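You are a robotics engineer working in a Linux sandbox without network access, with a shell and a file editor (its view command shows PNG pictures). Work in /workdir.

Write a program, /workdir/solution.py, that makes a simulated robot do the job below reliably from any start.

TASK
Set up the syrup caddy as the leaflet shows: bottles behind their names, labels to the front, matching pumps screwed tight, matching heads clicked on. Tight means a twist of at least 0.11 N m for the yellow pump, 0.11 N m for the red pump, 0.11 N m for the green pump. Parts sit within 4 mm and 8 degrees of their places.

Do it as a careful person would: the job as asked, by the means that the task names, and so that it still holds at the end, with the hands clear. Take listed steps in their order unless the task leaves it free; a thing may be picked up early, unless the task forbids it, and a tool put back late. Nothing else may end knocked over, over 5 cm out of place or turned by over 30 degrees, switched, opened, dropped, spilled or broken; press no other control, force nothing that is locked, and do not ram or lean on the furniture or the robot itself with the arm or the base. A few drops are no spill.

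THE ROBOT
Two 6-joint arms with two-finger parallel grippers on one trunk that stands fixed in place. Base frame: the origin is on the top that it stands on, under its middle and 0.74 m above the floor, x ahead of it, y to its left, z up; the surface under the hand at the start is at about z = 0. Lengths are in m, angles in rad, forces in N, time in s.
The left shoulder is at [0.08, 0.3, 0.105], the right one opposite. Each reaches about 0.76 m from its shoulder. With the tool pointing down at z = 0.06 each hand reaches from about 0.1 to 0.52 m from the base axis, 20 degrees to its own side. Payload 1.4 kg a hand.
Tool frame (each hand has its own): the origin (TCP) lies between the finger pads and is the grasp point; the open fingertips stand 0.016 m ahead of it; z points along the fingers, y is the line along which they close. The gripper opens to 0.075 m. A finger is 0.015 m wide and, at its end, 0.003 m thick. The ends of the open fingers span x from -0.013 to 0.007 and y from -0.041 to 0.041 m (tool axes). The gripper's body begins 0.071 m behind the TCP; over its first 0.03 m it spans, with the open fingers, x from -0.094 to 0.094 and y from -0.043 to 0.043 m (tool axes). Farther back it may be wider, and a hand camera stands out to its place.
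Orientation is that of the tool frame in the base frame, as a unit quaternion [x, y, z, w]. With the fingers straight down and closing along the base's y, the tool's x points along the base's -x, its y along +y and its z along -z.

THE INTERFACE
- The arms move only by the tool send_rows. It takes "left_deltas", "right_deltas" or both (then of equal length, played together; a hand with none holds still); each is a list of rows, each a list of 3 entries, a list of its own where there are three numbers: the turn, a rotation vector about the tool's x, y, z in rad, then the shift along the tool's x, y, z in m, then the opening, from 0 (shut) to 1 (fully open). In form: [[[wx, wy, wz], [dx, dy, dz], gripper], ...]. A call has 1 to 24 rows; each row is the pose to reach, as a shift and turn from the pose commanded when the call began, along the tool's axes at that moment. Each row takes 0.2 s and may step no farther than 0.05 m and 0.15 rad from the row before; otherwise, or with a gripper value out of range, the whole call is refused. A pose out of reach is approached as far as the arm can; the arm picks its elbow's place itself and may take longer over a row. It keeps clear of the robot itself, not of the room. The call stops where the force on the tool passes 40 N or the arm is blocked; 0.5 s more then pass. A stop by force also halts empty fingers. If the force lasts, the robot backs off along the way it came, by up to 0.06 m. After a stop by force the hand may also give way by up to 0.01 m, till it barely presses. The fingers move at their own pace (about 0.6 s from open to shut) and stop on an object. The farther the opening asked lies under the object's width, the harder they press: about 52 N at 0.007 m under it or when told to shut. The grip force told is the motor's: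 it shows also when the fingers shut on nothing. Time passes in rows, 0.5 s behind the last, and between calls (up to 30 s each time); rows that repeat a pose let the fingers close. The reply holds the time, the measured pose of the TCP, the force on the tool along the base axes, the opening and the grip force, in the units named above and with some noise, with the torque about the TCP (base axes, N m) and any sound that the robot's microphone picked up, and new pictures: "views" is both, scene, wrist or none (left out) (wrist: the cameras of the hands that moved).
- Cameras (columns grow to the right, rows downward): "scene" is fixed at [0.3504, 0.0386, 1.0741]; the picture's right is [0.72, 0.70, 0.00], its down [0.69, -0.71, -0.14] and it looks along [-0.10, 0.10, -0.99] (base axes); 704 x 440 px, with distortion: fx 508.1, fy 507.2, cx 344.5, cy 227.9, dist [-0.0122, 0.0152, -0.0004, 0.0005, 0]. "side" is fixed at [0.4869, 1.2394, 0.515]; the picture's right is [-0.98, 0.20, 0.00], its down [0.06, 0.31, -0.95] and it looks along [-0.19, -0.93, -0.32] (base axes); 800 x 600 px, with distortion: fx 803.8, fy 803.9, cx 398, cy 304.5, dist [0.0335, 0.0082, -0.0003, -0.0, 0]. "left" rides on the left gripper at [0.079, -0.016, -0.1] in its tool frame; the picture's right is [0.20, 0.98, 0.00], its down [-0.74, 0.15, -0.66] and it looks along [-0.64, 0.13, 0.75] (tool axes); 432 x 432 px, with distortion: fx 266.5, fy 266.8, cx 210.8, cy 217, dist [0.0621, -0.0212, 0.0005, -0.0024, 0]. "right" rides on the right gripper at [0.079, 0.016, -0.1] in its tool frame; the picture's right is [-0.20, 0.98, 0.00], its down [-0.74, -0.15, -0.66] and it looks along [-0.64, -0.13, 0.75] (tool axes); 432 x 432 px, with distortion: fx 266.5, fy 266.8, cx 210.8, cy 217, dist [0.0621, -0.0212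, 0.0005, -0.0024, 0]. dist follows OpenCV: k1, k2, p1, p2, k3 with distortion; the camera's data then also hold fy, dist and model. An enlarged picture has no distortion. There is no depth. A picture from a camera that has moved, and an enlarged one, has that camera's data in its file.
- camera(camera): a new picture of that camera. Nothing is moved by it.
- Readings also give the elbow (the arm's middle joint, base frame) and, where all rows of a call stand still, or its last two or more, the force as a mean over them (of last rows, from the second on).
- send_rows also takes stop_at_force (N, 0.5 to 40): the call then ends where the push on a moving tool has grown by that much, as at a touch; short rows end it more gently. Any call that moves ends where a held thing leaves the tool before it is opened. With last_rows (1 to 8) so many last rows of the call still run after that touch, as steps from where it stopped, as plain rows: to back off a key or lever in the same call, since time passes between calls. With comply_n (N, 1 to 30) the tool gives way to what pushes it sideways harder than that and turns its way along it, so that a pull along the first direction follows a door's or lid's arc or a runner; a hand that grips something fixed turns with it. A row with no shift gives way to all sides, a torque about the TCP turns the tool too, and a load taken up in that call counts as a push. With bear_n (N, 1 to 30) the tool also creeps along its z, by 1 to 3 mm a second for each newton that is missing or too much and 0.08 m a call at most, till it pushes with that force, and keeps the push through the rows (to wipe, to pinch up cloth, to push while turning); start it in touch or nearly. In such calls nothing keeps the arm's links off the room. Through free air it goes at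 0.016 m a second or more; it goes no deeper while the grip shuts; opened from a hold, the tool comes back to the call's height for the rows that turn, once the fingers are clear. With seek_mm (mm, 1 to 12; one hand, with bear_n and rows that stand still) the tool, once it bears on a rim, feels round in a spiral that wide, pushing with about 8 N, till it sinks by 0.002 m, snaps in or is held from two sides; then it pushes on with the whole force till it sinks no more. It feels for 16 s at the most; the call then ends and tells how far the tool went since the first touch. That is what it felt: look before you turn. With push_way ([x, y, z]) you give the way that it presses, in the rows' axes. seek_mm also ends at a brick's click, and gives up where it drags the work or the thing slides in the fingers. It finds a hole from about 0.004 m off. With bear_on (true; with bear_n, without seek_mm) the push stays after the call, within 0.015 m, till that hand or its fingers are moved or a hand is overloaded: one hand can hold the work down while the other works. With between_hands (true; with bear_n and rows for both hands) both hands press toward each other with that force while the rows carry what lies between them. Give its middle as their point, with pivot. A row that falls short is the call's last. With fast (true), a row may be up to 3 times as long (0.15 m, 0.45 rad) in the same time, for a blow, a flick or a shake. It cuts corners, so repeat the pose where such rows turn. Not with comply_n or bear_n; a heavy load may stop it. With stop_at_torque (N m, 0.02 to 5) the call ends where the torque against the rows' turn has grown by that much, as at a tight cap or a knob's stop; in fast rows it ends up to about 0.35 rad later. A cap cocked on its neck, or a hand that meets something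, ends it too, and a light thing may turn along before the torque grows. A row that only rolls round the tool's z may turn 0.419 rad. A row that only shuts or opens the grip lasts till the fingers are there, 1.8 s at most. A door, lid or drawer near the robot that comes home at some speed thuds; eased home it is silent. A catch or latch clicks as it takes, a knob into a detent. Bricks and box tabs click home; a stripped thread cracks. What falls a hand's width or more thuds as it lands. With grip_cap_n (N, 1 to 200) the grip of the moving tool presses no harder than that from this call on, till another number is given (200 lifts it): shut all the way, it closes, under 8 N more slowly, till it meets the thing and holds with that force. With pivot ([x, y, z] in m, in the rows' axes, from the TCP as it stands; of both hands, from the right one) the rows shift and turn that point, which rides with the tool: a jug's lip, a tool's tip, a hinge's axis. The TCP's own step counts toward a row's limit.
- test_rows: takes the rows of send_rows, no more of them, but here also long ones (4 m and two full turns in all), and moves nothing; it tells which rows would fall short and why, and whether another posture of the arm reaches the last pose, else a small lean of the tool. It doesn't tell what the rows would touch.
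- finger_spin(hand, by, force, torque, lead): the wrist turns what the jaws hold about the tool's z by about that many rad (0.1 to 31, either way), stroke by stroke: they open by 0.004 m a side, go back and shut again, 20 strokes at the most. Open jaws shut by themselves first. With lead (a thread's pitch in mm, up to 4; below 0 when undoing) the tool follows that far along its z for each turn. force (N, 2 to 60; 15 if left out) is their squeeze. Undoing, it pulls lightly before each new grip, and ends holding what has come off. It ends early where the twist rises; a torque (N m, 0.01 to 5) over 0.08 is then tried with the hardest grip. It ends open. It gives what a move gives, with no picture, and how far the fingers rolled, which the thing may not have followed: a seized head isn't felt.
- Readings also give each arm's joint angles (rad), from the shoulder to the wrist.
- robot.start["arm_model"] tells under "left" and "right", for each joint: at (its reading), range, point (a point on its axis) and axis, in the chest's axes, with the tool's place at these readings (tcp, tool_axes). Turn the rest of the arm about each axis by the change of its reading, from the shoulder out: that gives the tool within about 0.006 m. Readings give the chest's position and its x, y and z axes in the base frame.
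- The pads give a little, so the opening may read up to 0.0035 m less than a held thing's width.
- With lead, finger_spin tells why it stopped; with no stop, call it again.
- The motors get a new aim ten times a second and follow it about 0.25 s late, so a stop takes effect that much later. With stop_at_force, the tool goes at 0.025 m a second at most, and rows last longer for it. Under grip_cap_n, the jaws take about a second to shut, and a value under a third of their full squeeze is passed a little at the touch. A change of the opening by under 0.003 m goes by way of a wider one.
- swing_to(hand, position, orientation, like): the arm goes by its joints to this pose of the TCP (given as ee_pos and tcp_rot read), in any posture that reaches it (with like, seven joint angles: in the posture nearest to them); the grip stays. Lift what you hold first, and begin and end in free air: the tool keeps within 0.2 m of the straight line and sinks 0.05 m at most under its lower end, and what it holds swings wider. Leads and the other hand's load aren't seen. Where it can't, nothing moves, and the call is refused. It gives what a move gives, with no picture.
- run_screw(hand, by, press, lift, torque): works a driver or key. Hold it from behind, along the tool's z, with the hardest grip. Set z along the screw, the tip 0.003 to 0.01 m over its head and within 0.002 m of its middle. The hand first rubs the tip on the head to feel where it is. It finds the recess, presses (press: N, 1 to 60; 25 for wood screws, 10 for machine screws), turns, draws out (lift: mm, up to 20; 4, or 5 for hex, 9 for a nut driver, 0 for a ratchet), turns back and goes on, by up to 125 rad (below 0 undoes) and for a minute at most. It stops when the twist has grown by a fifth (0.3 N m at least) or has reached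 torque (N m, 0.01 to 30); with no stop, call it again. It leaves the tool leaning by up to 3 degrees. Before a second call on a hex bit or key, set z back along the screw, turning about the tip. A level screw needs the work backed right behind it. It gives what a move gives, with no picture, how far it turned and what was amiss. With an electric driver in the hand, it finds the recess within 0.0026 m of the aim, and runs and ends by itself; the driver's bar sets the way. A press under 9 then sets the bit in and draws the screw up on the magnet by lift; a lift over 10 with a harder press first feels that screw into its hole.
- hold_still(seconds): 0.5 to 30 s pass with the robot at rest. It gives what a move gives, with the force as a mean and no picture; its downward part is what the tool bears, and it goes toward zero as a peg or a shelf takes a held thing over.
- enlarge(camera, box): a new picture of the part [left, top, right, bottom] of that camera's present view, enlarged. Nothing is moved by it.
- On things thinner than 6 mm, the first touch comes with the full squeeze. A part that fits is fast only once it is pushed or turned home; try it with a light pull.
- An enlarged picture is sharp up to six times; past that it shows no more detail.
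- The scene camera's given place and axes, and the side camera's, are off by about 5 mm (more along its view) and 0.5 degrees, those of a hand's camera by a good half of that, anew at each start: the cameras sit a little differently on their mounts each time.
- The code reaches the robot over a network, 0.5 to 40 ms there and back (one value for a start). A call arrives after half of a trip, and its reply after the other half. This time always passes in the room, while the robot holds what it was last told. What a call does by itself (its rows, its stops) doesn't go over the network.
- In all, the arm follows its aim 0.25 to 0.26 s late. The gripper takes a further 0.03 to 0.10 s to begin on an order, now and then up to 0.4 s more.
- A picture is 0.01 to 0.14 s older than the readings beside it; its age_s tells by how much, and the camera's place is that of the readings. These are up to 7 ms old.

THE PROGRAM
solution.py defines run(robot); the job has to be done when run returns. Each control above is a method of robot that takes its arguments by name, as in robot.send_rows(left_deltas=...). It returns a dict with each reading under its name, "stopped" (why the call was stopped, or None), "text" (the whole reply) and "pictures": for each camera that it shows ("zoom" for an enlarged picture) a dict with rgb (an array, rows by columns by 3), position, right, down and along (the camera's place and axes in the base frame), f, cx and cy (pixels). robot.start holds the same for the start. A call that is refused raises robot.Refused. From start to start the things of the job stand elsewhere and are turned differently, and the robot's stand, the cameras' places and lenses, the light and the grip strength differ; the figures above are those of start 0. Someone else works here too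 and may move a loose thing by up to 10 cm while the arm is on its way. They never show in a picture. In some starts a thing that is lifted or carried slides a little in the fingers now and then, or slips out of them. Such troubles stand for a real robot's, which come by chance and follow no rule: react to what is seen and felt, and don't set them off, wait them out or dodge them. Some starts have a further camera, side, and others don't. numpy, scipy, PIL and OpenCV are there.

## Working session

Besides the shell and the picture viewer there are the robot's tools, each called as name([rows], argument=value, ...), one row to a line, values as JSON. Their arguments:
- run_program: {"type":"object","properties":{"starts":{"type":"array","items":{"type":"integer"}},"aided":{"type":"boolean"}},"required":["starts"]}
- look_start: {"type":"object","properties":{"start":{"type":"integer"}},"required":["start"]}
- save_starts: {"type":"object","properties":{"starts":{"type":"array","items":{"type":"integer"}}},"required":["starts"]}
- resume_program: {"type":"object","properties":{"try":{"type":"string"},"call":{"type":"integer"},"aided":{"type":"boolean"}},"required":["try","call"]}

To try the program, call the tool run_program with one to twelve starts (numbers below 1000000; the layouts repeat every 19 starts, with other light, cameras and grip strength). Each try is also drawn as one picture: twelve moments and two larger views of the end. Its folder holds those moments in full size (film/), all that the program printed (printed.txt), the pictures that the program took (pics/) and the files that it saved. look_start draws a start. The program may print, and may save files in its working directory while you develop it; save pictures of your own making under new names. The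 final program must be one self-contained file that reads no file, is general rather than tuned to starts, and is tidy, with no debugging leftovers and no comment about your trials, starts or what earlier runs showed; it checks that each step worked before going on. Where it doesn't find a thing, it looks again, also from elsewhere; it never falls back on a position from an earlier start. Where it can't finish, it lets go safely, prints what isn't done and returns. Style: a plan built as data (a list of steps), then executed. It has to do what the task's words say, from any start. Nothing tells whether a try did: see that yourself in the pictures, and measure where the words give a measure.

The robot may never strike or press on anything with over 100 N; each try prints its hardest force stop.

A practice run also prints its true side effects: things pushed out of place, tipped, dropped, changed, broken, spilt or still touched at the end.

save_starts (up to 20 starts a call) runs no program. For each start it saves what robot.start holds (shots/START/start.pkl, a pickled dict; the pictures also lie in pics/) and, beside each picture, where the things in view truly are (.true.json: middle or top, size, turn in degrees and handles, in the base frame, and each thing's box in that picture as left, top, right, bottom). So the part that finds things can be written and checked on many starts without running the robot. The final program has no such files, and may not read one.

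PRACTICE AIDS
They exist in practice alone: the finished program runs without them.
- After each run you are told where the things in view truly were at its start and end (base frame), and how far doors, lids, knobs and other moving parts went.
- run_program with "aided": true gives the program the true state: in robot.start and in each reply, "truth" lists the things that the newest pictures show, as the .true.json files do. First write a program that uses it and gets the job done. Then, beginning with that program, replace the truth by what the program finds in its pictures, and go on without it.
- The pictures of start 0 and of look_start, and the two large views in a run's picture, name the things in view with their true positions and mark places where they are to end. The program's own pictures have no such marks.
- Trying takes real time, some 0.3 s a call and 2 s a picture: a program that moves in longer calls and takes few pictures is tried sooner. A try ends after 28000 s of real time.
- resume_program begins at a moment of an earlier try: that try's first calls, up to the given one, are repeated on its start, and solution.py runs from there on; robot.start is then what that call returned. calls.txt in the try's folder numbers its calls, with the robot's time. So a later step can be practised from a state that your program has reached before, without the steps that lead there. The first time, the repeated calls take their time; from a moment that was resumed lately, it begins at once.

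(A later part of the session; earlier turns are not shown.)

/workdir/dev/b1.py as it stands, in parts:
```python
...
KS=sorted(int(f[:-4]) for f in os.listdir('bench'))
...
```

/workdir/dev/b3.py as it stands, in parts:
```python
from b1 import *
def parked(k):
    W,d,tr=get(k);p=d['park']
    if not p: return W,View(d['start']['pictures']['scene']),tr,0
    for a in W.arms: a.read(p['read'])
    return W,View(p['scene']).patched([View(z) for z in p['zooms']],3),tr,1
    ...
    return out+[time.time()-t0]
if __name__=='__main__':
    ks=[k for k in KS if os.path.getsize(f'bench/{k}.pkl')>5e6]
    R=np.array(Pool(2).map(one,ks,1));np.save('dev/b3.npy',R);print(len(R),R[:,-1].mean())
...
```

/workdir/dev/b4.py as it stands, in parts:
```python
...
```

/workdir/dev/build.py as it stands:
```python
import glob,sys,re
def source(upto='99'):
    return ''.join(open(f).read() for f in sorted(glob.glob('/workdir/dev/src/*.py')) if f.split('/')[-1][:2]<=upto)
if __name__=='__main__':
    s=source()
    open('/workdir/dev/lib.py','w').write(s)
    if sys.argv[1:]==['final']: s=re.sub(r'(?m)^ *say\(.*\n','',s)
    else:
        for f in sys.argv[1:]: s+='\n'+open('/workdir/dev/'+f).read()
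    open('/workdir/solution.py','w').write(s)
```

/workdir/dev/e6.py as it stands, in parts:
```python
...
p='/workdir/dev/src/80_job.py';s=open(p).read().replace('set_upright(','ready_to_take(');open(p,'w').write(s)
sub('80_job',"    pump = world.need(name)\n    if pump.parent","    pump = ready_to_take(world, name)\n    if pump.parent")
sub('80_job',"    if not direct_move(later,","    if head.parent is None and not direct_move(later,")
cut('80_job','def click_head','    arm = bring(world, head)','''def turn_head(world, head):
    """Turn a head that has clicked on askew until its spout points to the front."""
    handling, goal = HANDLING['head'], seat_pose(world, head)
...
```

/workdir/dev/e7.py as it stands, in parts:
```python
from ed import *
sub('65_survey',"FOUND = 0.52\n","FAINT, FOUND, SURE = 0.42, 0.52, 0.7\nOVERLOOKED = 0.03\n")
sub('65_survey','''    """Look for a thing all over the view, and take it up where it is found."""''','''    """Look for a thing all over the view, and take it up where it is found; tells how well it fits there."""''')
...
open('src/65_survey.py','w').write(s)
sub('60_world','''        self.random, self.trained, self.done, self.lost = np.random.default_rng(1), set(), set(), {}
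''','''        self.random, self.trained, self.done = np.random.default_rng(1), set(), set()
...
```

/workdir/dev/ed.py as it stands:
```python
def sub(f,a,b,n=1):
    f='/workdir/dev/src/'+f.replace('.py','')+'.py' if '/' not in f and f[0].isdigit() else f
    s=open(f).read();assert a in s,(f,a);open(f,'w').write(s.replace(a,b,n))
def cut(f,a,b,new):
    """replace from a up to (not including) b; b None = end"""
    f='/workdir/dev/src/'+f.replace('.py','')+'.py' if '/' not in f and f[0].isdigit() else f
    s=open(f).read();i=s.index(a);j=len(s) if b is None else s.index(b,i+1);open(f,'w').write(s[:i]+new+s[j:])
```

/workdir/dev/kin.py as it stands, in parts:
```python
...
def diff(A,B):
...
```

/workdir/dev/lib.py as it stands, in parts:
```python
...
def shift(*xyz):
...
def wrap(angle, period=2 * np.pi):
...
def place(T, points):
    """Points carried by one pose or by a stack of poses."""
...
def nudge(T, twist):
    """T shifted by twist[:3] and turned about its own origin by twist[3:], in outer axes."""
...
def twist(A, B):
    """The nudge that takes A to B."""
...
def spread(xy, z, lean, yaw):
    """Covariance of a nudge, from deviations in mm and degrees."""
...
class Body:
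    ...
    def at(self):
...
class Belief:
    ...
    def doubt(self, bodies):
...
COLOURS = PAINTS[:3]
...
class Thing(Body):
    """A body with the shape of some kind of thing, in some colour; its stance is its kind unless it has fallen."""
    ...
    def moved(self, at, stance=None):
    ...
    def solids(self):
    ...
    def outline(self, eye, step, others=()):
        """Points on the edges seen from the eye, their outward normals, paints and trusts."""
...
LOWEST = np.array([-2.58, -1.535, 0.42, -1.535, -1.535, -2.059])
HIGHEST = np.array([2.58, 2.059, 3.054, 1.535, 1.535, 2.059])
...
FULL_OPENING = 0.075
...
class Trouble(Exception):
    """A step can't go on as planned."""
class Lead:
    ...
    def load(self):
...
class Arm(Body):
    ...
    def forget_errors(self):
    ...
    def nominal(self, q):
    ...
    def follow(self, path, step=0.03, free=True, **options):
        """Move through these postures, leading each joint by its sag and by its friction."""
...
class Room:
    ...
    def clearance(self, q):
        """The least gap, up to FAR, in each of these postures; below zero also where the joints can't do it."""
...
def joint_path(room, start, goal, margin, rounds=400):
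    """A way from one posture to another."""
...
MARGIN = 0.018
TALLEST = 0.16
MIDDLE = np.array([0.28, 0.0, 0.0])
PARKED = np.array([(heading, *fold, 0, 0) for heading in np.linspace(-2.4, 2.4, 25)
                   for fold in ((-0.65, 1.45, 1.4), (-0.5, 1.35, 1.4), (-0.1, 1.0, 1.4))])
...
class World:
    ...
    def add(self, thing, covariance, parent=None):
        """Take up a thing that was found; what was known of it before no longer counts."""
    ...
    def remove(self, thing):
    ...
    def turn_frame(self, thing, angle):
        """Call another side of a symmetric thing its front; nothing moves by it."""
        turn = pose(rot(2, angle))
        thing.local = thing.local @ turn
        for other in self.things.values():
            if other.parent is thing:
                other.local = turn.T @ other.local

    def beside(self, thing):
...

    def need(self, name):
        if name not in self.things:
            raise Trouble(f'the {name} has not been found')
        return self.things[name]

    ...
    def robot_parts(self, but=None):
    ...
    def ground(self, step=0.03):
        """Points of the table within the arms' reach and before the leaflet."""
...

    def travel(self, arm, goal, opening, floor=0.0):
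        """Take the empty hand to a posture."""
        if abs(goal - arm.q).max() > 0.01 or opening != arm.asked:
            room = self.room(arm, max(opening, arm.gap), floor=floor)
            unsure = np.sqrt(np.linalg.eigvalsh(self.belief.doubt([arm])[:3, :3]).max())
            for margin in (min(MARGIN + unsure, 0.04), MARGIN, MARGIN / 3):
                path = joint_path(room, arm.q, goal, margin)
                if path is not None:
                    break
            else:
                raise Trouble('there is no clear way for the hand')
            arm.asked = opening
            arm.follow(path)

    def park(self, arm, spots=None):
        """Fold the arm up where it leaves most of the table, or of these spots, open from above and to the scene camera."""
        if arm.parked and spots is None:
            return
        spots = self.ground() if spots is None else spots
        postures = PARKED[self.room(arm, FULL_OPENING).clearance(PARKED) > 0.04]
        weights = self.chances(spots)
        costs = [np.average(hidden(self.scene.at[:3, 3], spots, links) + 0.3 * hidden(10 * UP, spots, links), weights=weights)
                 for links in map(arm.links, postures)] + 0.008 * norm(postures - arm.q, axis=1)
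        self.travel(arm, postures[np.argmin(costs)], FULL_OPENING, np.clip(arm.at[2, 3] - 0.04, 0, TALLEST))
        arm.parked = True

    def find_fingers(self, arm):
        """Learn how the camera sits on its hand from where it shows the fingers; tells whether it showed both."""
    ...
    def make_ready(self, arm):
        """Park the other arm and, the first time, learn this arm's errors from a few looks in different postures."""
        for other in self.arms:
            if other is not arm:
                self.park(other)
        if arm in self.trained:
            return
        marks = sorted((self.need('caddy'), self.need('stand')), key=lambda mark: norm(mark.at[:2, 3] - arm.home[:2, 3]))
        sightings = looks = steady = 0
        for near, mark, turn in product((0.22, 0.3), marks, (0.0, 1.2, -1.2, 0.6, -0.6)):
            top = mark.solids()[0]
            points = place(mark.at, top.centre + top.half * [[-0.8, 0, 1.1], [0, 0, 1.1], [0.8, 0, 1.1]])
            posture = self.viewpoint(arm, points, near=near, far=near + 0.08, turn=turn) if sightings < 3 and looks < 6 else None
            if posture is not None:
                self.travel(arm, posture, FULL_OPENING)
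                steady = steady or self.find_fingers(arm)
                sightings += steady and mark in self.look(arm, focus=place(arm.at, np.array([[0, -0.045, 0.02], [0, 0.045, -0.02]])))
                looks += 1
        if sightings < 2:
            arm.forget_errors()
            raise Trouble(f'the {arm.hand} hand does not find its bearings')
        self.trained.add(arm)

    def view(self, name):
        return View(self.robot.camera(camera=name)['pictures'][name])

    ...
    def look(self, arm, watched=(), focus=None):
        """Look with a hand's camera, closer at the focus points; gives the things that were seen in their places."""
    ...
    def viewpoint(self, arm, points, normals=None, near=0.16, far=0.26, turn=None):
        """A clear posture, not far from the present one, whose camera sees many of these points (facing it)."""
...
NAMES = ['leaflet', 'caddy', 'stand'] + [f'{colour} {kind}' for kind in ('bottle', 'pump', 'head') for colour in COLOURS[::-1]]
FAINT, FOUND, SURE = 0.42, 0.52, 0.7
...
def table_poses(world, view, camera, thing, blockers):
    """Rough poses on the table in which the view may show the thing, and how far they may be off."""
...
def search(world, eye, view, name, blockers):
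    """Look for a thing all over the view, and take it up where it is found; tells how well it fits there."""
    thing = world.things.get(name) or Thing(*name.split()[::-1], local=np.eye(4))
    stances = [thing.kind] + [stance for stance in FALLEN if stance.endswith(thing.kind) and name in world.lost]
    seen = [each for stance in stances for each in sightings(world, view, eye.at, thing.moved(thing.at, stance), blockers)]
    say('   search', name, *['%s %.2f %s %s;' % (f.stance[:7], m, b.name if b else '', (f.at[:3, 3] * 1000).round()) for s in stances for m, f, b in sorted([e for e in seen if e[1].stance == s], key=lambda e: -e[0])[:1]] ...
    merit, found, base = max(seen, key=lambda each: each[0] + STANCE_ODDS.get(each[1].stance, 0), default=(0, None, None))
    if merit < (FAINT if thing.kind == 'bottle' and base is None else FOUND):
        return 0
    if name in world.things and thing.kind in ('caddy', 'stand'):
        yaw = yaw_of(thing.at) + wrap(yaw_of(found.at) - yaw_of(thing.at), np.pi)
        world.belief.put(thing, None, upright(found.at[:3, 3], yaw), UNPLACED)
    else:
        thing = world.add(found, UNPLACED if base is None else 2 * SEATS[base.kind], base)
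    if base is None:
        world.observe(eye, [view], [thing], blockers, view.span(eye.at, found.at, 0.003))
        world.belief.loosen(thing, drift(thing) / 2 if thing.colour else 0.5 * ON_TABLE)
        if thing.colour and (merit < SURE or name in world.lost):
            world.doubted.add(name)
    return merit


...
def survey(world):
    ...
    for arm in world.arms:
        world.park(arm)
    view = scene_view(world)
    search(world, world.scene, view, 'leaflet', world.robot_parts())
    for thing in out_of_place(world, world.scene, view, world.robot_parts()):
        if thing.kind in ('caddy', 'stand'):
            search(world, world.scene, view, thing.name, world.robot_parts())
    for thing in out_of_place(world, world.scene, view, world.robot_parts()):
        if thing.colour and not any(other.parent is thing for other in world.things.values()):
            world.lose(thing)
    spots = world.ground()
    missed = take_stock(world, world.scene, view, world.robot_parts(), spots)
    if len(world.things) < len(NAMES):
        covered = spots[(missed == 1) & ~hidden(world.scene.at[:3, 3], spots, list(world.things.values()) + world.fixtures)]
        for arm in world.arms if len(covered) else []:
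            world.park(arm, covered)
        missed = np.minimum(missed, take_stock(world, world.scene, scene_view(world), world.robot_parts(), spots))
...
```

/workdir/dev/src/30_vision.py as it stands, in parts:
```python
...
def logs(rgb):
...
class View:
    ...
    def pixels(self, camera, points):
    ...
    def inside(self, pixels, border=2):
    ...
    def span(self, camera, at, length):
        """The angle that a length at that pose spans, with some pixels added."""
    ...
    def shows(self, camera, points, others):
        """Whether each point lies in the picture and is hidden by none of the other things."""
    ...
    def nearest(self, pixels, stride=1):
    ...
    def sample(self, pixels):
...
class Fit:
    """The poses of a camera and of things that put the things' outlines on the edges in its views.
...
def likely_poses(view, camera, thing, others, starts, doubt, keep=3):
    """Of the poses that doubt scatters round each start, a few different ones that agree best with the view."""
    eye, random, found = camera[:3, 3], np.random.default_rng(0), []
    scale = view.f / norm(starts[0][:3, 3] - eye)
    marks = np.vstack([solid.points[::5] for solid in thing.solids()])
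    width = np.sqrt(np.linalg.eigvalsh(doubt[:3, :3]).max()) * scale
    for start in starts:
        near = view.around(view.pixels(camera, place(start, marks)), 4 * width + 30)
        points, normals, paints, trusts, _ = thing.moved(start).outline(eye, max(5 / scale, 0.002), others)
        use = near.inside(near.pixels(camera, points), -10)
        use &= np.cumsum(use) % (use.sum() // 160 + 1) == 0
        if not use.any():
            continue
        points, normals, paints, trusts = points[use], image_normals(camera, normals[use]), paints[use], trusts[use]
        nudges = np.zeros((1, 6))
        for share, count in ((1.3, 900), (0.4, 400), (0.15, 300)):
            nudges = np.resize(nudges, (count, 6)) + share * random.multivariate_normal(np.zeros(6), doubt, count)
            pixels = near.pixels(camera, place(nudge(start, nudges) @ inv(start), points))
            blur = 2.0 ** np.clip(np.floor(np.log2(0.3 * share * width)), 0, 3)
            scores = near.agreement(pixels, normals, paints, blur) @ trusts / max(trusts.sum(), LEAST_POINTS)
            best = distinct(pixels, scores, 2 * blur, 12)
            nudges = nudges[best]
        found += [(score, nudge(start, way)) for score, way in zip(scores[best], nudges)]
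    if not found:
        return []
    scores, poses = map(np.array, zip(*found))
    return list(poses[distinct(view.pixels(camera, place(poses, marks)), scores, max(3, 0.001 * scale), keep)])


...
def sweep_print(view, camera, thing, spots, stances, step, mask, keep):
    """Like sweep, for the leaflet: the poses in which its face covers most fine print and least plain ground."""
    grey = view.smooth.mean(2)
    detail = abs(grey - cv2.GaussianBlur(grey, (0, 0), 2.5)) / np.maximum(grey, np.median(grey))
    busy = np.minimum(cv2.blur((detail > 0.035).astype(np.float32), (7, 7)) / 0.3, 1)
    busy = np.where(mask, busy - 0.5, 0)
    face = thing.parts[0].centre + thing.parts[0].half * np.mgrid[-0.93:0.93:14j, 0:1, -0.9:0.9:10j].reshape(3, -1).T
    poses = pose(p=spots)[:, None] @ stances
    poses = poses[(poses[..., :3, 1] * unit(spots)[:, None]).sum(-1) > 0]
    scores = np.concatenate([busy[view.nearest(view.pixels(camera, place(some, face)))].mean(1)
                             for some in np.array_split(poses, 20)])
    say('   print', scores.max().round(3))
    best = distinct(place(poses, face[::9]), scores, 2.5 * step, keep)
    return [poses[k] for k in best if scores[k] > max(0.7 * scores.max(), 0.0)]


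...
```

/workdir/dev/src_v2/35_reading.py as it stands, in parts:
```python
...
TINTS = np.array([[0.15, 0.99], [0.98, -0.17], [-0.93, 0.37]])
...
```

View /workdir/dev/m.png

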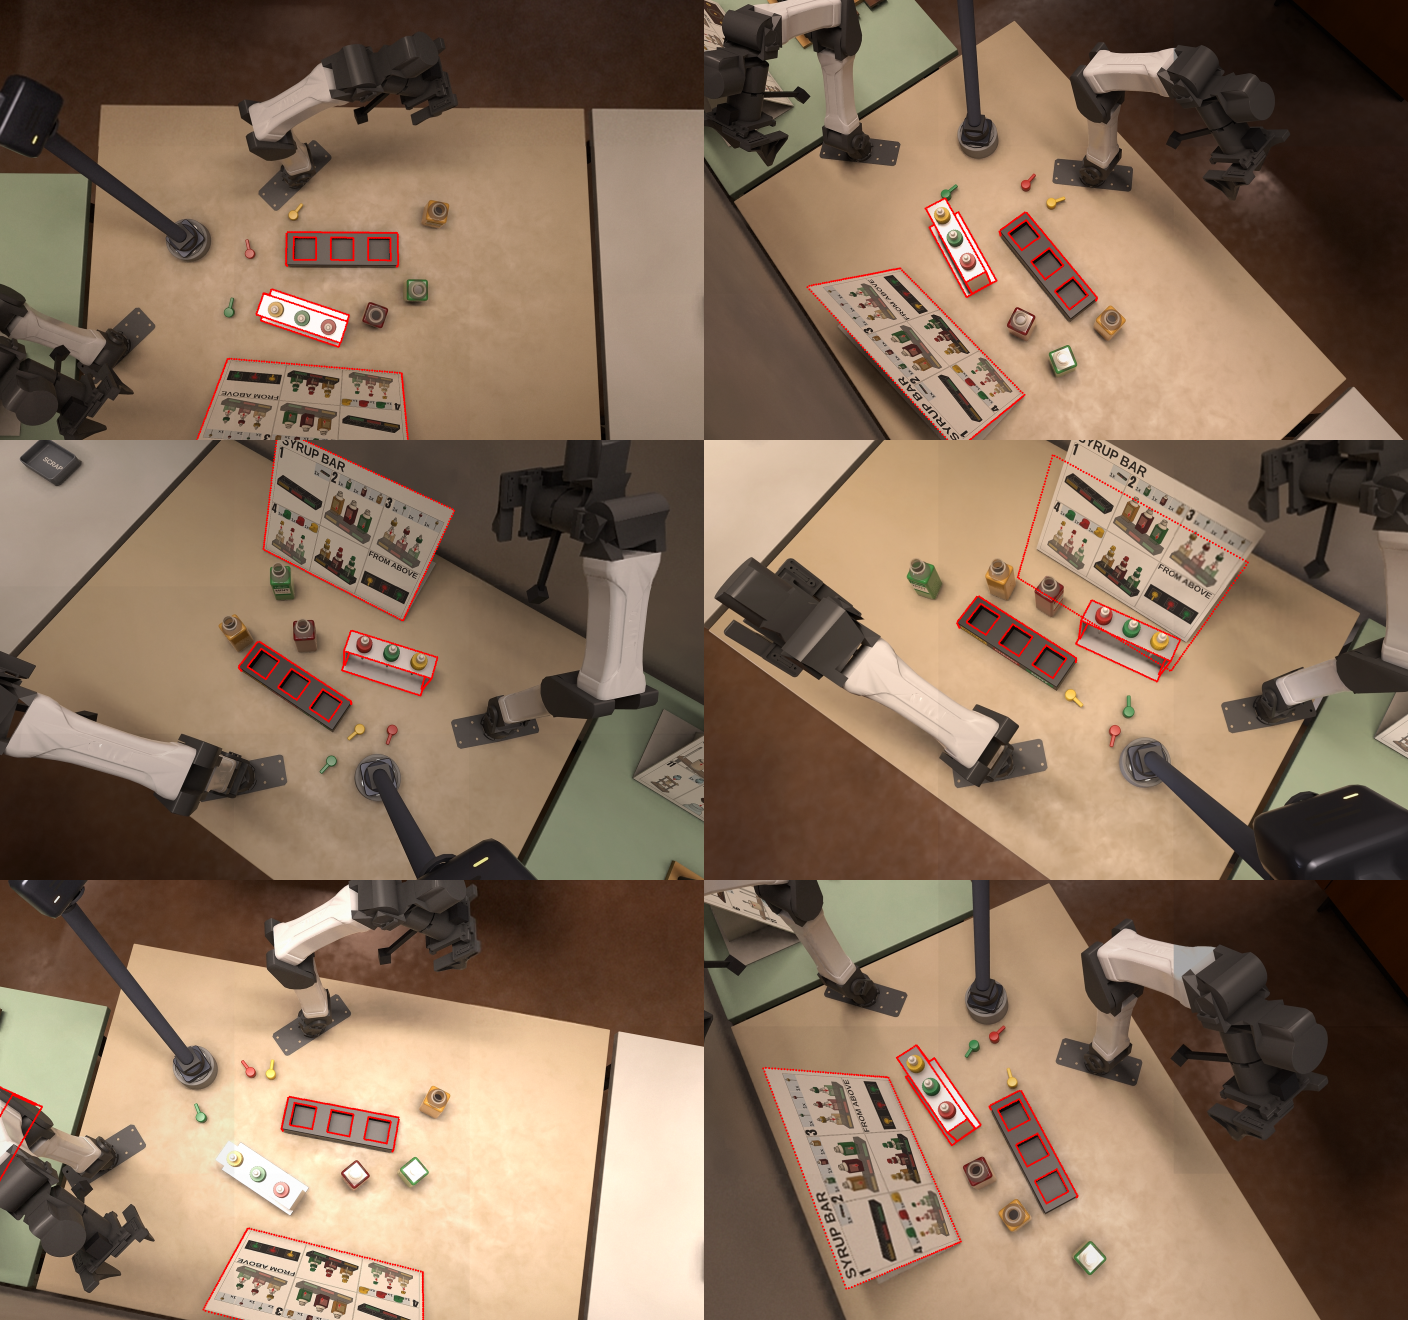

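```bash
cd /workdir/dev; python3 - <<'E'
from ed import *
sub('30_vision','''    grey = view.smooth.mean(2)
    detail = abs(grey - cv2.GaussianBlur(grey, (0, 0), 2.5)) / np.maximum(grey, np.median(grey))
    busy = np.minimum(cv2.blur((detail > 0.035).astype(np.float32), (7, 7)) / 0.3, 1)
''','''    grey = cv2.GaussianBlur(view.rgb.astype(np.float32).mean(2), (0, 0), view.f / 650)
    detail = abs(grey - cv2.GaussianBlur(grey, (0, 0), view.f / 200)) / np.maximum(grey, np.median(grey))
    busy = np.minimum(cv2.blur((detail > 0.035).astype(np.float32), (round(view.f / 72),) * 2) / 0.3, 1)
''')
sub('65_survey',"(FAINT if thing.kind == 'bottle' and base is None else FOUND)","(FAINT if thing.kind in ('bottle', 'leaflet') and base is None else FOUND)")
E
python3 build.py log.py harness.py r2.py; cat > b5.py <<'E'
from b3 import *
_d=lib.distinct;REC=[]
def three(k):
    W,v,tr,pk=parked(k);out=[k];t0=time.time();cam=W.scene.at
    out.append(search(W,W.scene,v,'leaflet',W.robot_parts()));out.append(norm(twist(tr['leaflet'].at,W.things['leaflet'].at)[:2]) if out[-1] else 9)
    out.append(search(W,W.scene,v,'caddy',W.robot_parts()));out.append(norm(twist(tr['caddy'].at,W.things['caddy'].at)[:2]) if out[-1] else 9)
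    sw=lib.sweep;lib.sweep=lambda *a:sw(*a[:-1],40)
    P,_=table_poses(W,v,W.scene.at,Thing('stand',local=np.eye(4)),W.robot_parts());lib.sweep=sw
    ok=[norm(twist(tr['stand'].at,p)[:2])<.035 and abs(wrap(twist(tr['stand'].at,p)[5],np.pi))<.12 for p in P]
    out.append(ok.index(True) if any(ok) else 99)
    if out[-1]>0: print(k,[(p[:2,3]*1e3).round().astype(int).tolist() for p in P[:min(out[-1]+1,10)]],flush=True)
    return out
if __name__=='__main__':
    ks=list(map(int,sys.argv[1:])) or [k for k in KS if os.path.getsize(f'bench/{k}.pkl')>5e6]
    R=np.array(Pool(2).map(three,ks,1));print(len(R));print(R[(R[:,1]<.6)|(R[:,2]>.03)|(R[:,3]<.7)|(R[:,4]>.03)|(R[:,5]>0)])
E
time timeout 578 python3 b5.py
```

```text
45 [[282, -104], [-46, 176], [-38, 200], [-30, 208], [-46, 176], [26, 232], [442, -64], [50, 208], [466, -64], [26, 240]]
85
[[ 45.     0.8    0.05   0.93   0.03  99.  ]
 [ 47.     0.76   0.03   0.     9.     0.  ]
 [ 57.     0.76   0.04   0.     9.     0.  ]
 [114.     0.8    0.03   0.     9.     0.  ]
 [140.     0.77   0.04   0.82   0.03   0.  ]
 [148.     0.5    0.02   0.8    0.02   0.  ]
 [149.     0.52   0.     0.86   0.02   0.  ]]
real	6m9.787s
user	11m47.258s
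sys	0m9.156s
```

```bash
cd /workdir/dev; python3 - <<'E'
from ed import *
sub('30_vision','''        points, normals, paints, trusts, _ = thing.moved(start).outline(eye, max(5 / scale, 0.002), others)
        use = near.inside(near.pixels(camera, points), -10)
''','''        points, normals, paints, trusts, _ = thing.moved(start).outline(eye, gap, others)
        use = near.inside(near.pixels(camera, points), -10)
        shown = use.sum() / max(len(thing.moved(start).outline(eye, gap)[0]), 1)
''')
sub('30_vision','''    marks = np.vstack([solid.points[::5] for solid in thing.solids()])
''','''    marks, gap = np.vstack([solid.points[::5] for solid in thing.solids()]), max(5 / scale, 0.002)
''')
sub('30_vision',"found += [(score, nudge(start, way))","found += [(score * shown / (0.7 * shown + 0.3), nudge(start, way))")
E
python3 build.py log.py harness.py r2.py; python3 b4.py 45 47 57 114 137 127
```

```text
45
   leaflet [(0.8, 484, -50, -138), (0.79, 484, -50, -138)] true (467, -31, -138)
   caddy [(0.93, 338, 122, 45), (0.92, 338, 122, 45)] true (315, 145, -135)
   stand [(0.73, 283, -102, 52), (0.73, 283, -102, 52)] true (258, -76, -128)
47
   leaflet [(0.76, 490, -2, -131), (0.76, 494, 3, -132)] true (479, 4, -132)
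   caddy [(0.8, 327, 204, 45), (0.8, 329, 207, 45)] true (315, 216, -135)
   stand [(0.71, 351, -10, 68), (0.69, 351, -14, 68)] true (336, 1, -112)
57
   leaflet [(0.8, 480, -81, -141), (0.76, 486, -76, -141)] true (461, -68, -141)
   caddy [(0.88, 302, 96, 45), (0.86, 302, 96, 45)] true (279, 110, -135)
   stand [(0.71, 294, -130, 50), (0.69, 295, -132, 50)] true (272, -113, -130)
114
   leaflet [(0.8, 462, -76, -141), (0.8, 462, -76, -141)] true (461, -68, -141)
   caddy [(0.78, 291, 96, 45), (0.77, 289, 95, 46)] true (279, 110, -135)
   stand [(0.76, 286, -133, 50), (0.74, 283, -134, 50)] true (272, -113, -130)
137
   leaflet [(0.88, 537, 49, -138), (0.87, 537, 48, -138)] true (549, 44, -138)
   caddy [(0.92, 300, 220, 45), (0.91, 300, 220, 45)] true (315, 216, -135)
   stand [(0.62, 302, 0, 23), (0.6, 304, -1, 23)] true (320, -6, -157)
127
   leaflet [(0.64, 399, -25, -136), (0.61, 399, -25, -136)] true (393, -15, -136)
   caddy [(0.86, 317, 213, 45), (0.86, 317, 213, 45)] true (315, 216, -135)
   stand [(0.84, 266, -18, 53), (0.83, 265, -19, 52)] true (262, -21, -127)
```

View /workdir/dev/m.png

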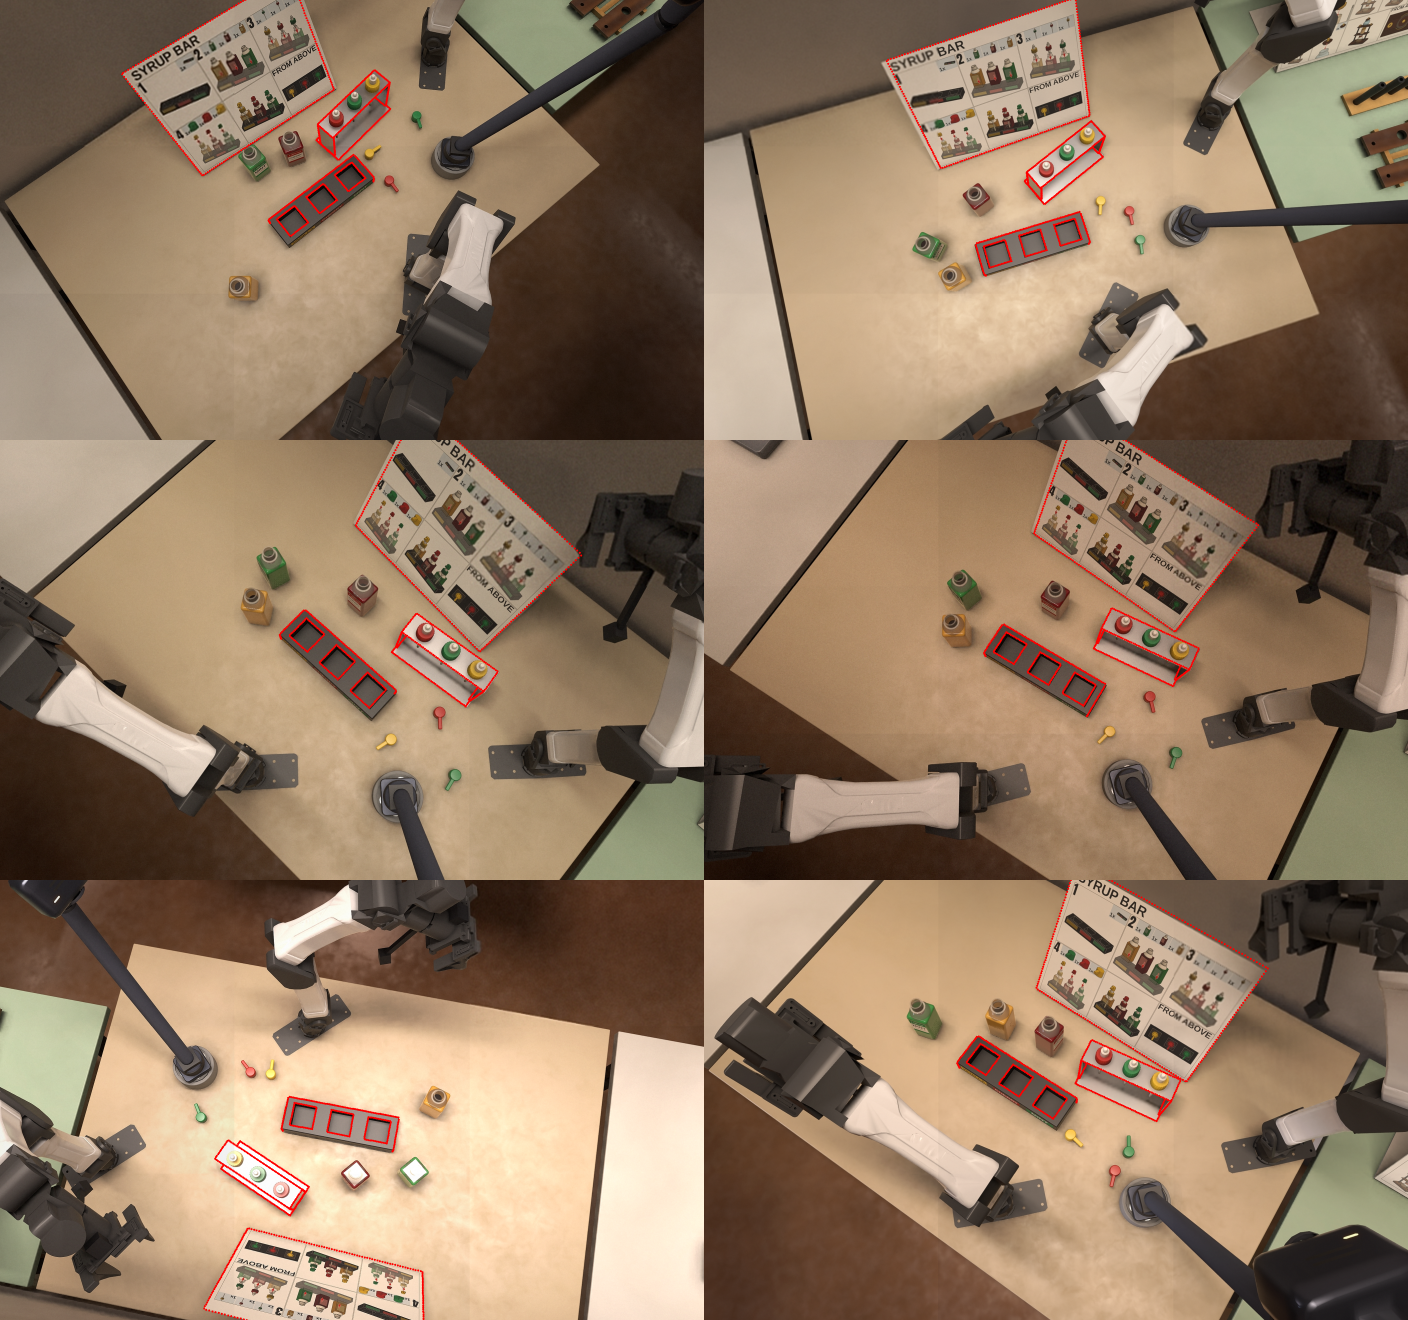

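```bash
cd /workdir/dev; python3 - <<'E'
from ed import *
cut('60_world','    def travel(','    def park(','''    def travel(self, arm, goal, opening, floor=0.0):
        """Take the empty hand to a posture; if it is stopped, it goes back the way it came."""
        if abs(goal - arm.q).max() < 0.01 and opening == arm.asked:
            return
        room, start = self.room(arm, max(opening, arm.gap), floor=floor), np.clip(arm.q, LOWEST + 0.01, HIGHEST - 0.01)
        unsure = np.sqrt(np.linalg.eigvalsh(self.belief.doubt([arm])[:3, :3]).max())
        for margin in (min(MARGIN + unsure, 0.04), MARGIN, MARGIN / 3):
            path = joint_path(room, start, goal, margin)
            if path is not None:
                break
        else:
            raise Trouble('there is no clear way for the hand')
        arm.asked = opening
        try:
            arm.follow(path)
        except Trouble:
            arm.refused = np.vstack([arm.refused, arm.nominal(goal[None])])
            arm.follow(path[norm(path - arm.q, axis=1).argmin()::-1])
            raise

''')
sub('60_world','''        postures = PARKED[self.room(arm, FULL_OPENING).clearance(PARKED) > 0.04]
''','''        postures = PARKED[self.room(arm, FULL_OPENING).clearance(PARKED) > 0.04]
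        if 'leaflet' not in self.things:
            postures = postures[abs(postures[:, 0] - arm.q[0]) < 0.15]
''')
cut('60_world',"        marks = sorted((self.need('caddy')","    def view(self",'''        marks = [thing for thing in self.things.values() if thing.kind in ('caddy', 'stand')]
        marks.sort(key=lambda mark: norm(mark.at[:2, 3] - arm.home[:2, 3]))
        sightings, looks, steady = Counter(), Counter(), False
        for near, mark, turn in product((0.22, 0.3), marks, (0.0, 1.2, -1.2, 0.6, -0.6)):
            if sum(sightings.values()) >= 3 or looks[mark] - sightings[mark] >= 3:
                continue
            top = mark.solids()[0]
            points = place(mark.at, top.centre + top.half * [[-0.8, 0, 1.1], [0, 0, 1.1], [0.8, 0, 1.1]])
            posture = self.viewpoint(arm, points, near=near, far=near + 0.08, turn=turn)
            if posture is not None:
                self.travel(arm, posture, FULL_OPENING)
                steady = steady or self.find_fingers(arm)
                sightings[mark] += steady and mark in self.look(arm, focus=place(arm.at, FINGERTIPS))
                looks[mark] += 1
        if sum(sightings.values()) < 2:
            arm.forget_errors()
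            raise Trouble(f'the {arm.hand} hand does not find its bearings')
        for mark in marks:
            if not self.trained and looks[mark] >= 3 and not sightings[mark] and not self.riders(mark):
                self.remove(mark)
        self.trained.add(arm)

''')
sub('60_world',"MIDDLE = ","FINGERTIPS = np.array([[0, -0.045, 0.02], [0, 0.045, -0.02]])\nMIDDLE = ")
sub('60_world','''    def need(self, name):''','''    def riders(self, thing):
        return [other for other in self.things.values() if other.parent is thing]

    def need(self, name):''')
sub('60_world','''        for other in self.things.values():
            if other.parent is thing:
                other.local = turn.T @ other.local
''','''        for rider in self.riders(thing):
            rider.local = turn.T @ rider.local
''')
sub('65_survey',"not any(other.parent is thing for other in world.things.values())","not world.riders(thing)")
E
python3 build.py log.py harness.py r2.py; cat > b6.py <<'E'
from b3 import *
def four(k):
    W,v,tr,pk=parked(k);cam=W.scene.at;o=[];M={}
    for n in NAMES:
        M[n]=m=search(W,W.scene,v,n,W.robot_parts());t=tr[n]
        sh_=v.shows(W.scene.at,t.outline(W.scene.at[:3,3],.003)[0],[x for x in tr.values() if x is not t]+W.robot_parts()).mean()
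        if not m: o.append('%s MISSED shown %.2f'%(n,sh_));continue
        e=norm(twist(t.at,W.things[n].at)[:2])
        if e>.05: o.append('%s FALSE %.2f %s shown %.2f'%(n,m,(W.things[n].at[:2,3]*1e3).round(),sh_))
        elif m<.6: o.append('%s weak %.2f'%(n,m))
    if o: print(k,k%19,'; '.join(o),flush=True)
if __name__=='__main__':
    ks=list(map(int,sys.argv[1:])) or [k for k in KS if os.path.getsize(f'bench/{k}.pkl')>5e6]
    Pool(2).map(four,ks,1);print('done',len(ks))
E
time python3 b6.py > b6.txt 2>&1; cat b6.txt
```

```text
Still running in the background as job /tmp/bash_jobs.1000/f115b7eccd79 (pid 12273).
```

```bash
cd /workdir/dev; cat b6.txt | cut -c1-220
```

```text
6 6 yellow head MISSED shown 0.00
43 5 yellow head MISSED shown 0.00
44 6 yellow head MISSED shown 0.00
57 0 red bottle MISSED shown 1.00
62 5 yellow head MISSED shown 0.00
63 6 yellow head weak 0.54
73 16 green pump weak 0.52; yellow pump MISSED shown 0.79
79 3 yellow bottle weak 0.51
82 6 yellow head weak 0.60
117 3 green bottle weak 0.49
120 6 yellow head MISSED shown 0.00
121 7 yellow pump weak 0.56
125 11 red bottle MISSED shown 1.00
135 2 red bottle MISSED shown 1.00
137 4 green bottle weak 0.48; yellow pump MISSED shown 0.74
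138 5 yellow head FALSE 0.68 [-127. -219.] shown 0.00
148 15 leaflet weak 0.50
149 16 leaflet weak 0.52; red head MISSED shown 0.13; yellow head MISSED shown 0.00
151 18 yellow head weak 0.57
154 2 red bottle MISSED shown 1.00
158 6 yellow head MISSED shown 0.00
160 8 yellow bottle weak 0.56
done 85
```

```bash
cd /workdir/dev; grep -n "def has_colour" -A22 src/35_reading.py; cat > b7.py <<'E'
from b3 import *
_h=lib.has_colour
def five(k):
    W,v,tr,pk=parked(k);H=[]
    for n in NAMES[:4]: search(W,W.scene,v,n,W.robot_parts())
    def h(*a): r=_h(*a);H.append((r,(a[2].at[:2,3]*1e3).round().tolist()));return True
    lib.has_colour=h
    S=list(sightings(W,v,W.scene.at,Thing('bottle','red',local=np.eye(4)),W.robot_parts()));lib.has_colour=_h
    t=tr['red bottle'];p=v.pixels(W.scene.at,t.at[:3,3]+[0,0,.06]).astype(int)
    return '%d %s %s'%(k,(t.at[:2,3]*1e3).round(),sorted([(round(float(s[0]),2),*h) for s,h in zip(S,H)])[::-1][:3]),cv2.resize(v.rgb[p[1]-100:p[1]+100,p[0]-100:p[0]+100],(300,300))
R=Pool(2).map(five,[57,125,135,154],1)
for r in R: print(r[0])
cv2.imwrite('dev/m.png',np.hstack([r[1] for r in R])[...,::-1])
E
python3 b7.py
```

```text
39:def has_colour(view, camera, thing, others, table):
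40-    """Whether the thing's own colour, rather than another or the table's, lies just inside its outline."""
41-    points, normals, paints, *_ = thing.outline(camera[:3, 3], 0.002, others)
42-    pixels = view.pixels(camera, (points - 0.0025 * normals)[paints < len(COLOURS)])
43-    pixels = pixels[view.inside(pixels)]
44-    if not len(pixels):
45-        return False
46-    tints = (np.diff(table) - np.diff(logs(view.sample(pixels[None])[0]))) @ TINTS.T
47-    shares = np.bincount(tints.argmax(1), tints.max(1) > 0.17, len(COLOURS)) / len(pixels)
48-    return COLOURS[shares.argmax()] == thing.colour and shares.max() > 0.25
49-
50-
51-def plate_colours(views, camera, caddy, side, others):
52-    """What each of the three places for a name shows on one long side of the caddy: a hue, or -1 if it isn't seen."""
53-    at = caddy.at @ pose(rot(2, side * np.pi))
54-    found = [face_colours(views, camera, at, 40, np.arange(-32, 33, 4) + x, np.arange(12, 31, 2), others) for x in (-90, 0, 90)]
55-    return np.array([-1 if colours is None else np.bincount(hue_of(colours).ravel()).argmax() for colours in found])
57 [424.  51.] [(0.83, False, [426.0, 265.0]), (0.81, False, [426.0, 266.0]), (0.8, False, [426.0, 266.0])]
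125 [460. 127.] [(0.81, np.False_, [452.0, 139.0]), (0.81, False, [428.0, 353.0]), (0.79, np.False_, [452.0, 139.0])]
135 [438. 103.] [(0.8, False, [371.0, 383.0]), (0.78, np.False_, [431.0, 120.0]), (0.78, False, [372.0, 383.0])]
154 [438. 103.] [(0.78, np.False_, [432.0, 111.0]), (0.77, np.False_, [432.0, 111.0]), (0.73, False, [373.0, 375.0])]
```

View /workdir/dev/m.png

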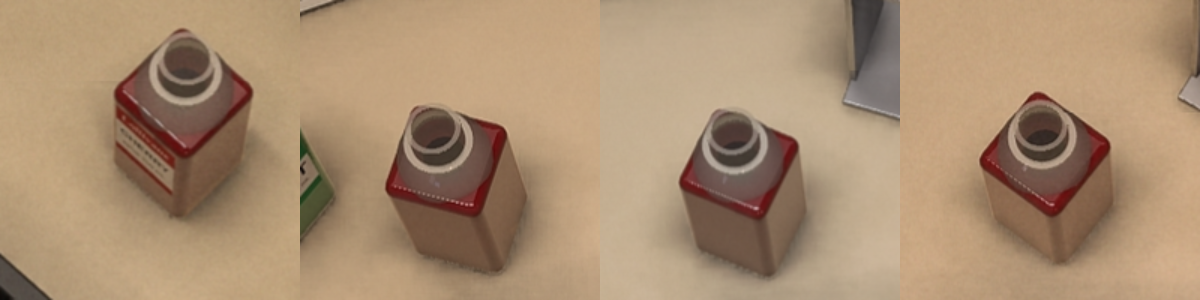

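```bash
cd /workdir/dev; grep -n "TINTS =" -B1 -A2 src/35_reading.py; cat > b8.py <<'E'
from b3 import *
def fit(W,v,t,at,sg,others):
    cam=W.scene.at;D=spread(sg,.2,.2,3)
    return max((Fit([v],cam,[t.moved(g)],block_diag(1e-10*np.eye(6),D),others,v.span(cam,g,.003)) for g in likely_poses(v,cam,t,others,[at],D,2)),key=lambda f:f.merit,default=None)
def six(k):
    W,v,tr,pk=parked(k);cam=W.scene.at;R=W.robot_parts();out=[]
    f=fit(W,v,tr['caddy'],tr['caddy'].at,14,R);off=f.things[0].at[:3,3]-tr['caddy'].at[:3,3]
    for t in tr.values(): t.local=shift(off)@t.local
    W.things=tr;g=W.ground();g=g[v.shows(cam,g,list(tr.values())+R)];table=np.median(logs(v.smooth[v.nearest(v.pixels(cam,g))]),0)
    for t in tr.values():
        if not t.colour: continue
        o=[x for x in tr.values() if x is not t]+R;f=fit(W,v,t,t.at,4,o)
        if f is None or f.merit<.42: continue
        points,normals,paints,*_=f.things[0].outline(cam[:3,3],.002,o);P=(points-.0025*normals)[paints<3];px=v.pixels(cam,P);i=v.inside(px)
        if i.any(): out.append((k,t.kind,COLOURS.index(t.colour),f.merit,(np.diff(table)-np.diff(logs(v.sample(px[i][None])[0])))@TINTS.T,P[i,2]))
    return out
if __name__=='__main__':
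    R=sum(Pool(2).map(six,KS,1),[]);pickle.dump(R,open('dev/b8.pkl','wb'));print(len(R))
E
time timeout 575 python3 b8.py
```

```text
6-HUES = np.array([[0.25, 1.0], [1.15, 0.15], [-0.55, 0.45], [0.05, 0.05]])
7:TINTS = np.array([[0.15, 0.99], [0.98, -0.17], [-0.93, 0.37]])
8-
9-
1699
real	1m8.925s
user	2m10.154s
sys	0m4.447s
```

```bash
cd /workdir/dev; cat > b9.py <<'E'
import pickle,numpy as np
np.set_printoptions(precision=2,suppress=True,linewidth=170)
R=pickle.load(open('b8.pkl','rb'))
def old(t):
    s=np.bincount(t.argmax(1),t.max(1)>.17,3)/len(t);return s.argmax(),s.max()/.25
def mk(lo,hi,th):
    def f(t):
        s=np.bincount(t.argmax(1),np.clip((t.max(1)-lo)/(hi-lo),0,1),3)/len(t);return s.argmax(),s.max()/th
    return f
def top(share,th):
    def f(t):
        n=max(int(share*len(t)),1);m=t[np.argsort(-t.max(1))[:n]].mean(0);return m.argmax(),m.max()/th
    return f
for name,f in dict(old=old,a=mk(.1,.6,.12),b=mk(.15,1,.06),c=top(.25,.25),d=top(.15,.3)).items():
    for kind in('bottle','pump','head'):
        X=[(k,c,*f(t)) for k,kd,c,m,t,z in R if kd==kind]
        print(name,kind,len(X),'wrong',[(k,c,int(g)) for k,c,g,s in X if g!=c and s>1][:9],'low',[(k,c,round(float(s),2)) for k,c,g,s in X if s<=1][:9],[round(float(np.percentile([s for k,c,g,s in X if c==cc],3)),2) for cc in range(3)])
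E
python3 b9.py
```

```text
old bottle 534 wrong [] low [(4, 0, 0.97), (5, 1, 0.69), (5, 2, 0.71), (7, 1, 0.76), (8, 0, 0.67), (8, 1, 0.95), (9, 1, 0.0), (9, 2, 0.27), (11, 1, 0.69)] [0.58, 0.62, 0.84]
old pump 587 wrong [] low [(4, 0, 0.0), (4, 1, 0.89), (4, 2, 0.17), (8, 0, 0.0), (8, 1, 0.0), (8, 2, 0.53), (10, 0, 0.0), (19, 0, 0.0), (22, 0, 0.0)] [0.0, 0.74, 1.24]
old head 578 wrong [] low [(1031, 0, 0.92)] [2.89, 4.0, 3.7]
a bottle 534 wrong [] low [(4, 0, 0.87), (5, 1, 0.66), (5, 2, 0.59), (7, 1, 0.61), (8, 0, 0.36), (8, 1, 0.71), (9, 1, 0.0), (9, 2, 0.36), (11, 1, 0.5)] [0.46, 0.53, 0.87]
a pump 587 wrong [] low [(4, 0, 0.0), (4, 1, 0.61), (4, 2, 0.43), (8, 0, 0.0), (8, 1, 0.14), (8, 2, 0.5), (10, 0, 0.0), (10, 2, 0.88), (19, 0, 0.07)] [0.0, 0.57, 0.87]
a head 578 wrong [] low [(1031, 0, 0.9)] [1.88, 3.26, 2.2]
b bottle 534 wrong [] low [(0, 0, 0.97), (4, 0, 0.61), (4, 2, 0.48), (5, 0, 0.85), (5, 1, 0.57), (5, 2, 0.36), (7, 0, 0.99), (7, 1, 0.48), (7, 2, 0.83)] [0.17, 0.37, 0.56]
b pump 587 wrong [] low [(0, 0, 0.67), (4, 0, 0.0), (4, 1, 0.17), (4, 2, 0.06), (8, 0, 0.0), (8, 1, 0.0), (8, 2, 0.13), (10, 0, 0.0), (10, 1, 0.62)] [0.0, 0.15, 0.32]
b head 578 wrong [] low [(19, 0, 0.57), (24, 0, 0.47), (1031, 0, 0.21), (1042, 0, 0.95), (1064, 0, 0.73)] [1.3, 2.86, 1.61]
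c bottle 534 wrong [] low [(4, 2, 0.97), (5, 2, 0.9), (7, 1, 0.98), (8, 0, 0.73), (8, 1, 0.77), (9, 1, 0.14), (9, 2, 0.72), (11, 1, 0.88), (12, 1, 0.93)] [0.74, 0.88, 1.04]
c pump 587 wrong [] low [(4, 0, 0.22), (4, 1, 0.74), (4, 2, 0.65), (8, 0, 0.22), (8, 1, 0.52), (8, 2, 0.68), (10, 0, 0.18), (10, 1, 0.9), (10, 2, 0.7)] [0.32, 0.72, 0.72]
c head 578 wrong [] low [(19, 0, 0.83), (19, 2, 0.97), (24, 0, 0.85), (1031, 0, 0.73), (1064, 0, 0.88)] [1.04, 1.37, 1.09]
d bottle 534 wrong [] low [(4, 2, 0.95), (5, 2, 0.89), (7, 0, 0.94), (7, 1, 1.0), (8, 0, 0.67), (8, 1, 0.68), (9, 1, 0.15), (9, 2, 0.82), (11, 1, 0.9)] [0.67, 0.87, 1.05]
d pump 587 wrong [] low [(0, 0, 0.88), (0, 1, 0.92), (0, 2, 1.0), (4, 0, 0.19), (4, 1, 0.63), (4, 2, 0.56), (8, 0, 0.18), (8, 1, 0.45), (8, 2, 0.58)] [0.29, 0.61, 0.6]
d head 578 wrong [] low [(10, 2, 0.94), (19, 0, 0.74), (19, 2, 0.83), (22, 0, 0.89), (23, 0, 0.96), (23, 2, 0.91), (24, 0, 0.73), (36, 0, 0.9), (139, 2, 0.93)] [0.89, 1.18, 0.93]
```

```bash
cd /workdir/dev; cat >> b9.py <<'E'
import os;print('----')
R=[r for r in R if os.path.getsize(f'/workdir/bench/{r[0]}.pkl')>5e6]
for kind in('bottle','pump'):
  for name,f in dict(old=old,c=top(.25,.25),d=top(.15,.3)).items():
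    X=[(k,c,*f(t)) for k,kd,c,m,t,z in R if kd==kind];print(kind,name,len(X),[(k,c,int(g),round(float(s),2)) for k,c,g,s in X if s<=1.1 or g!=c][:14])
X=[(k,c,old(t),old(t[z>.08]) if (z>.08).any() else (0,0)) for k,kd,c,m,t,z in R if kd=='bottle']
print([(k,c,round(float(a[1]),2),int(b[0]),round(float(b[1]),2)) for k,c,a,b in X if a[1]<1.15 or b[0]!=c])
E
python3 b9.py | sed -n '/----/,$p'
```

```text
----
bottle old 255 [(2, 1, 1, 1.03), (39, 1, 1, 1.06), (78, 1, 1, 1.08), (116, 1, 1, 1.07), (116, 2, 2, 1.1), (119, 1, 1, 1.1), (125, 1, 1, 0.75), (133, 1, 1, 1.09), (135, 1, 1, 0.73), (154, 1, 1, 0.87)]
bottle c 255 []
bottle d 255 []
pump old 255 [(73, 0, 0, 0.0), (137, 0, 0, 0.0), (137, 1, 1, 0.96)]
pump c 255 [(73, 0, 2, 0.47), (73, 1, 1, 0.98), (73, 2, 2, 0.72), (82, 0, 0, 0.97), (137, 0, 2, 0.63), (137, 1, 1, 0.78), (137, 2, 2, 0.98), (152, 0, 0, 1.0), (152, 1, 1, 1.1)]
pump d 255 [(73, 0, 2, 0.4), (73, 1, 1, 0.85), (73, 2, 2, 0.6), (82, 0, 0, 0.82), (82, 2, 2, 1.03), (137, 0, 2, 0.53), (137, 1, 1, 0.66), (137, 2, 2, 0.83), (152, 0, 0, 0.86), (152, 1, 1, 0.95), (152, 2, 2, 0.93)]
[(2, 1, 1.03, 1, 2.44), (2, 2, 1.14, 2, 2.86), (39, 1, 1.06, 1, 2.0), (40, 1, 1.11, 1, 2.43), (50, 1, 1.13, 1, 2.07), (57, 1, 1.13, 1, 2.06), (76, 1, 1.1, 1, 2.15), (78, 1, 1.08, 1, 2.54), (116, 1, 1.07, 1, 2.63), (116, 2, 1.1, 2, 2.86), (119, 1, 1.1, 1, 2.12), (125, 1, 0.75, 1, 2.06), (130, 1, 1.11, 1, 2.21), (133, 1, 1.09, 1, 2.21), (135, 1, 0.73, 1, 2.06), (154, 1, 0.87, 1, 2.05)]
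```

```bash
cd /workdir/dev; cat >> b9.py <<'E'
print('====');print(sorted((round(float(old(t)[1]*.25),2),k,c) for k,kd,c,m,t,z in pickle.load(open('b8.pkl','rb')) if kd=='head')[:14])
E
python3 b9.py | sed -n '/====/,$p'; cat > b10.py <<'E'
from b3 import *
def seven(k):
    W,v,tr,pk=parked(k);H=[]
    for n in NAMES[:3]: search(W,W.scene,v,n,W.robot_parts())
    def h(view,camera,thing,others,table):
        points,normals,paints,*_=thing.outline(camera[:3,3],.002,others);px=view.pixels(camera,(points-.0025*normals)[paints<3]);px=px[view.inside(px)]
        t=(np.diff(table)-np.diff(logs(view.sample(px[None])[0])))@TINTS.T;H.append(np.bincount(t.argmax(1),t.max(1)>.17,3)/len(px));return True
    lib.has_colour=h
    S=list(sightings(W,v,W.scene.at,Thing('head','yellow',local=np.eye(4)),W.robot_parts()))
    print(k,[(round(float(s[0]),2),(s[1].at[:2,3]*1e3).round(),h) for s,h in zip(S,H)][:4])
Pool(2).map(seven,[138,62],1)
E
python3 b10.py
```

```text
====
[(0.23, 1031, 0), (0.44, 24, 0), (0.66, 1042, 0), (0.69, 19, 0), (0.7, 1059, 0), (0.7, 1064, 0), (0.75, 1045, 0), (0.79, 1034, 2), (0.82, 1013, 0), (0.82, 1015, 2), (0.85, 8, 0), (0.85, 1012, 2), (0.86, 1076, 0), (0.87, 1004, 0)]
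62 [(0.99, array([155.,  47.]), array([0., 1., 0.])), (0.99, array([155.,  47.]), array([0., 1., 0.])), (0.99, array([155.,  47.]), array([0., 1., 0.])), (0.65, array([155.,  47.]), array([0.  , 0.66, 0.  ]))]
138 [(0.99, array([151.,  45.]), array([0., 1., 0.])), (0.99, array([151.,  44.]), array([0., 1., 0.])), (0.99, array([151.,  45.]), array([0., 1., 0.])), (0.99, array([151.,  45.]), array([0., 1., 0.]))]
```

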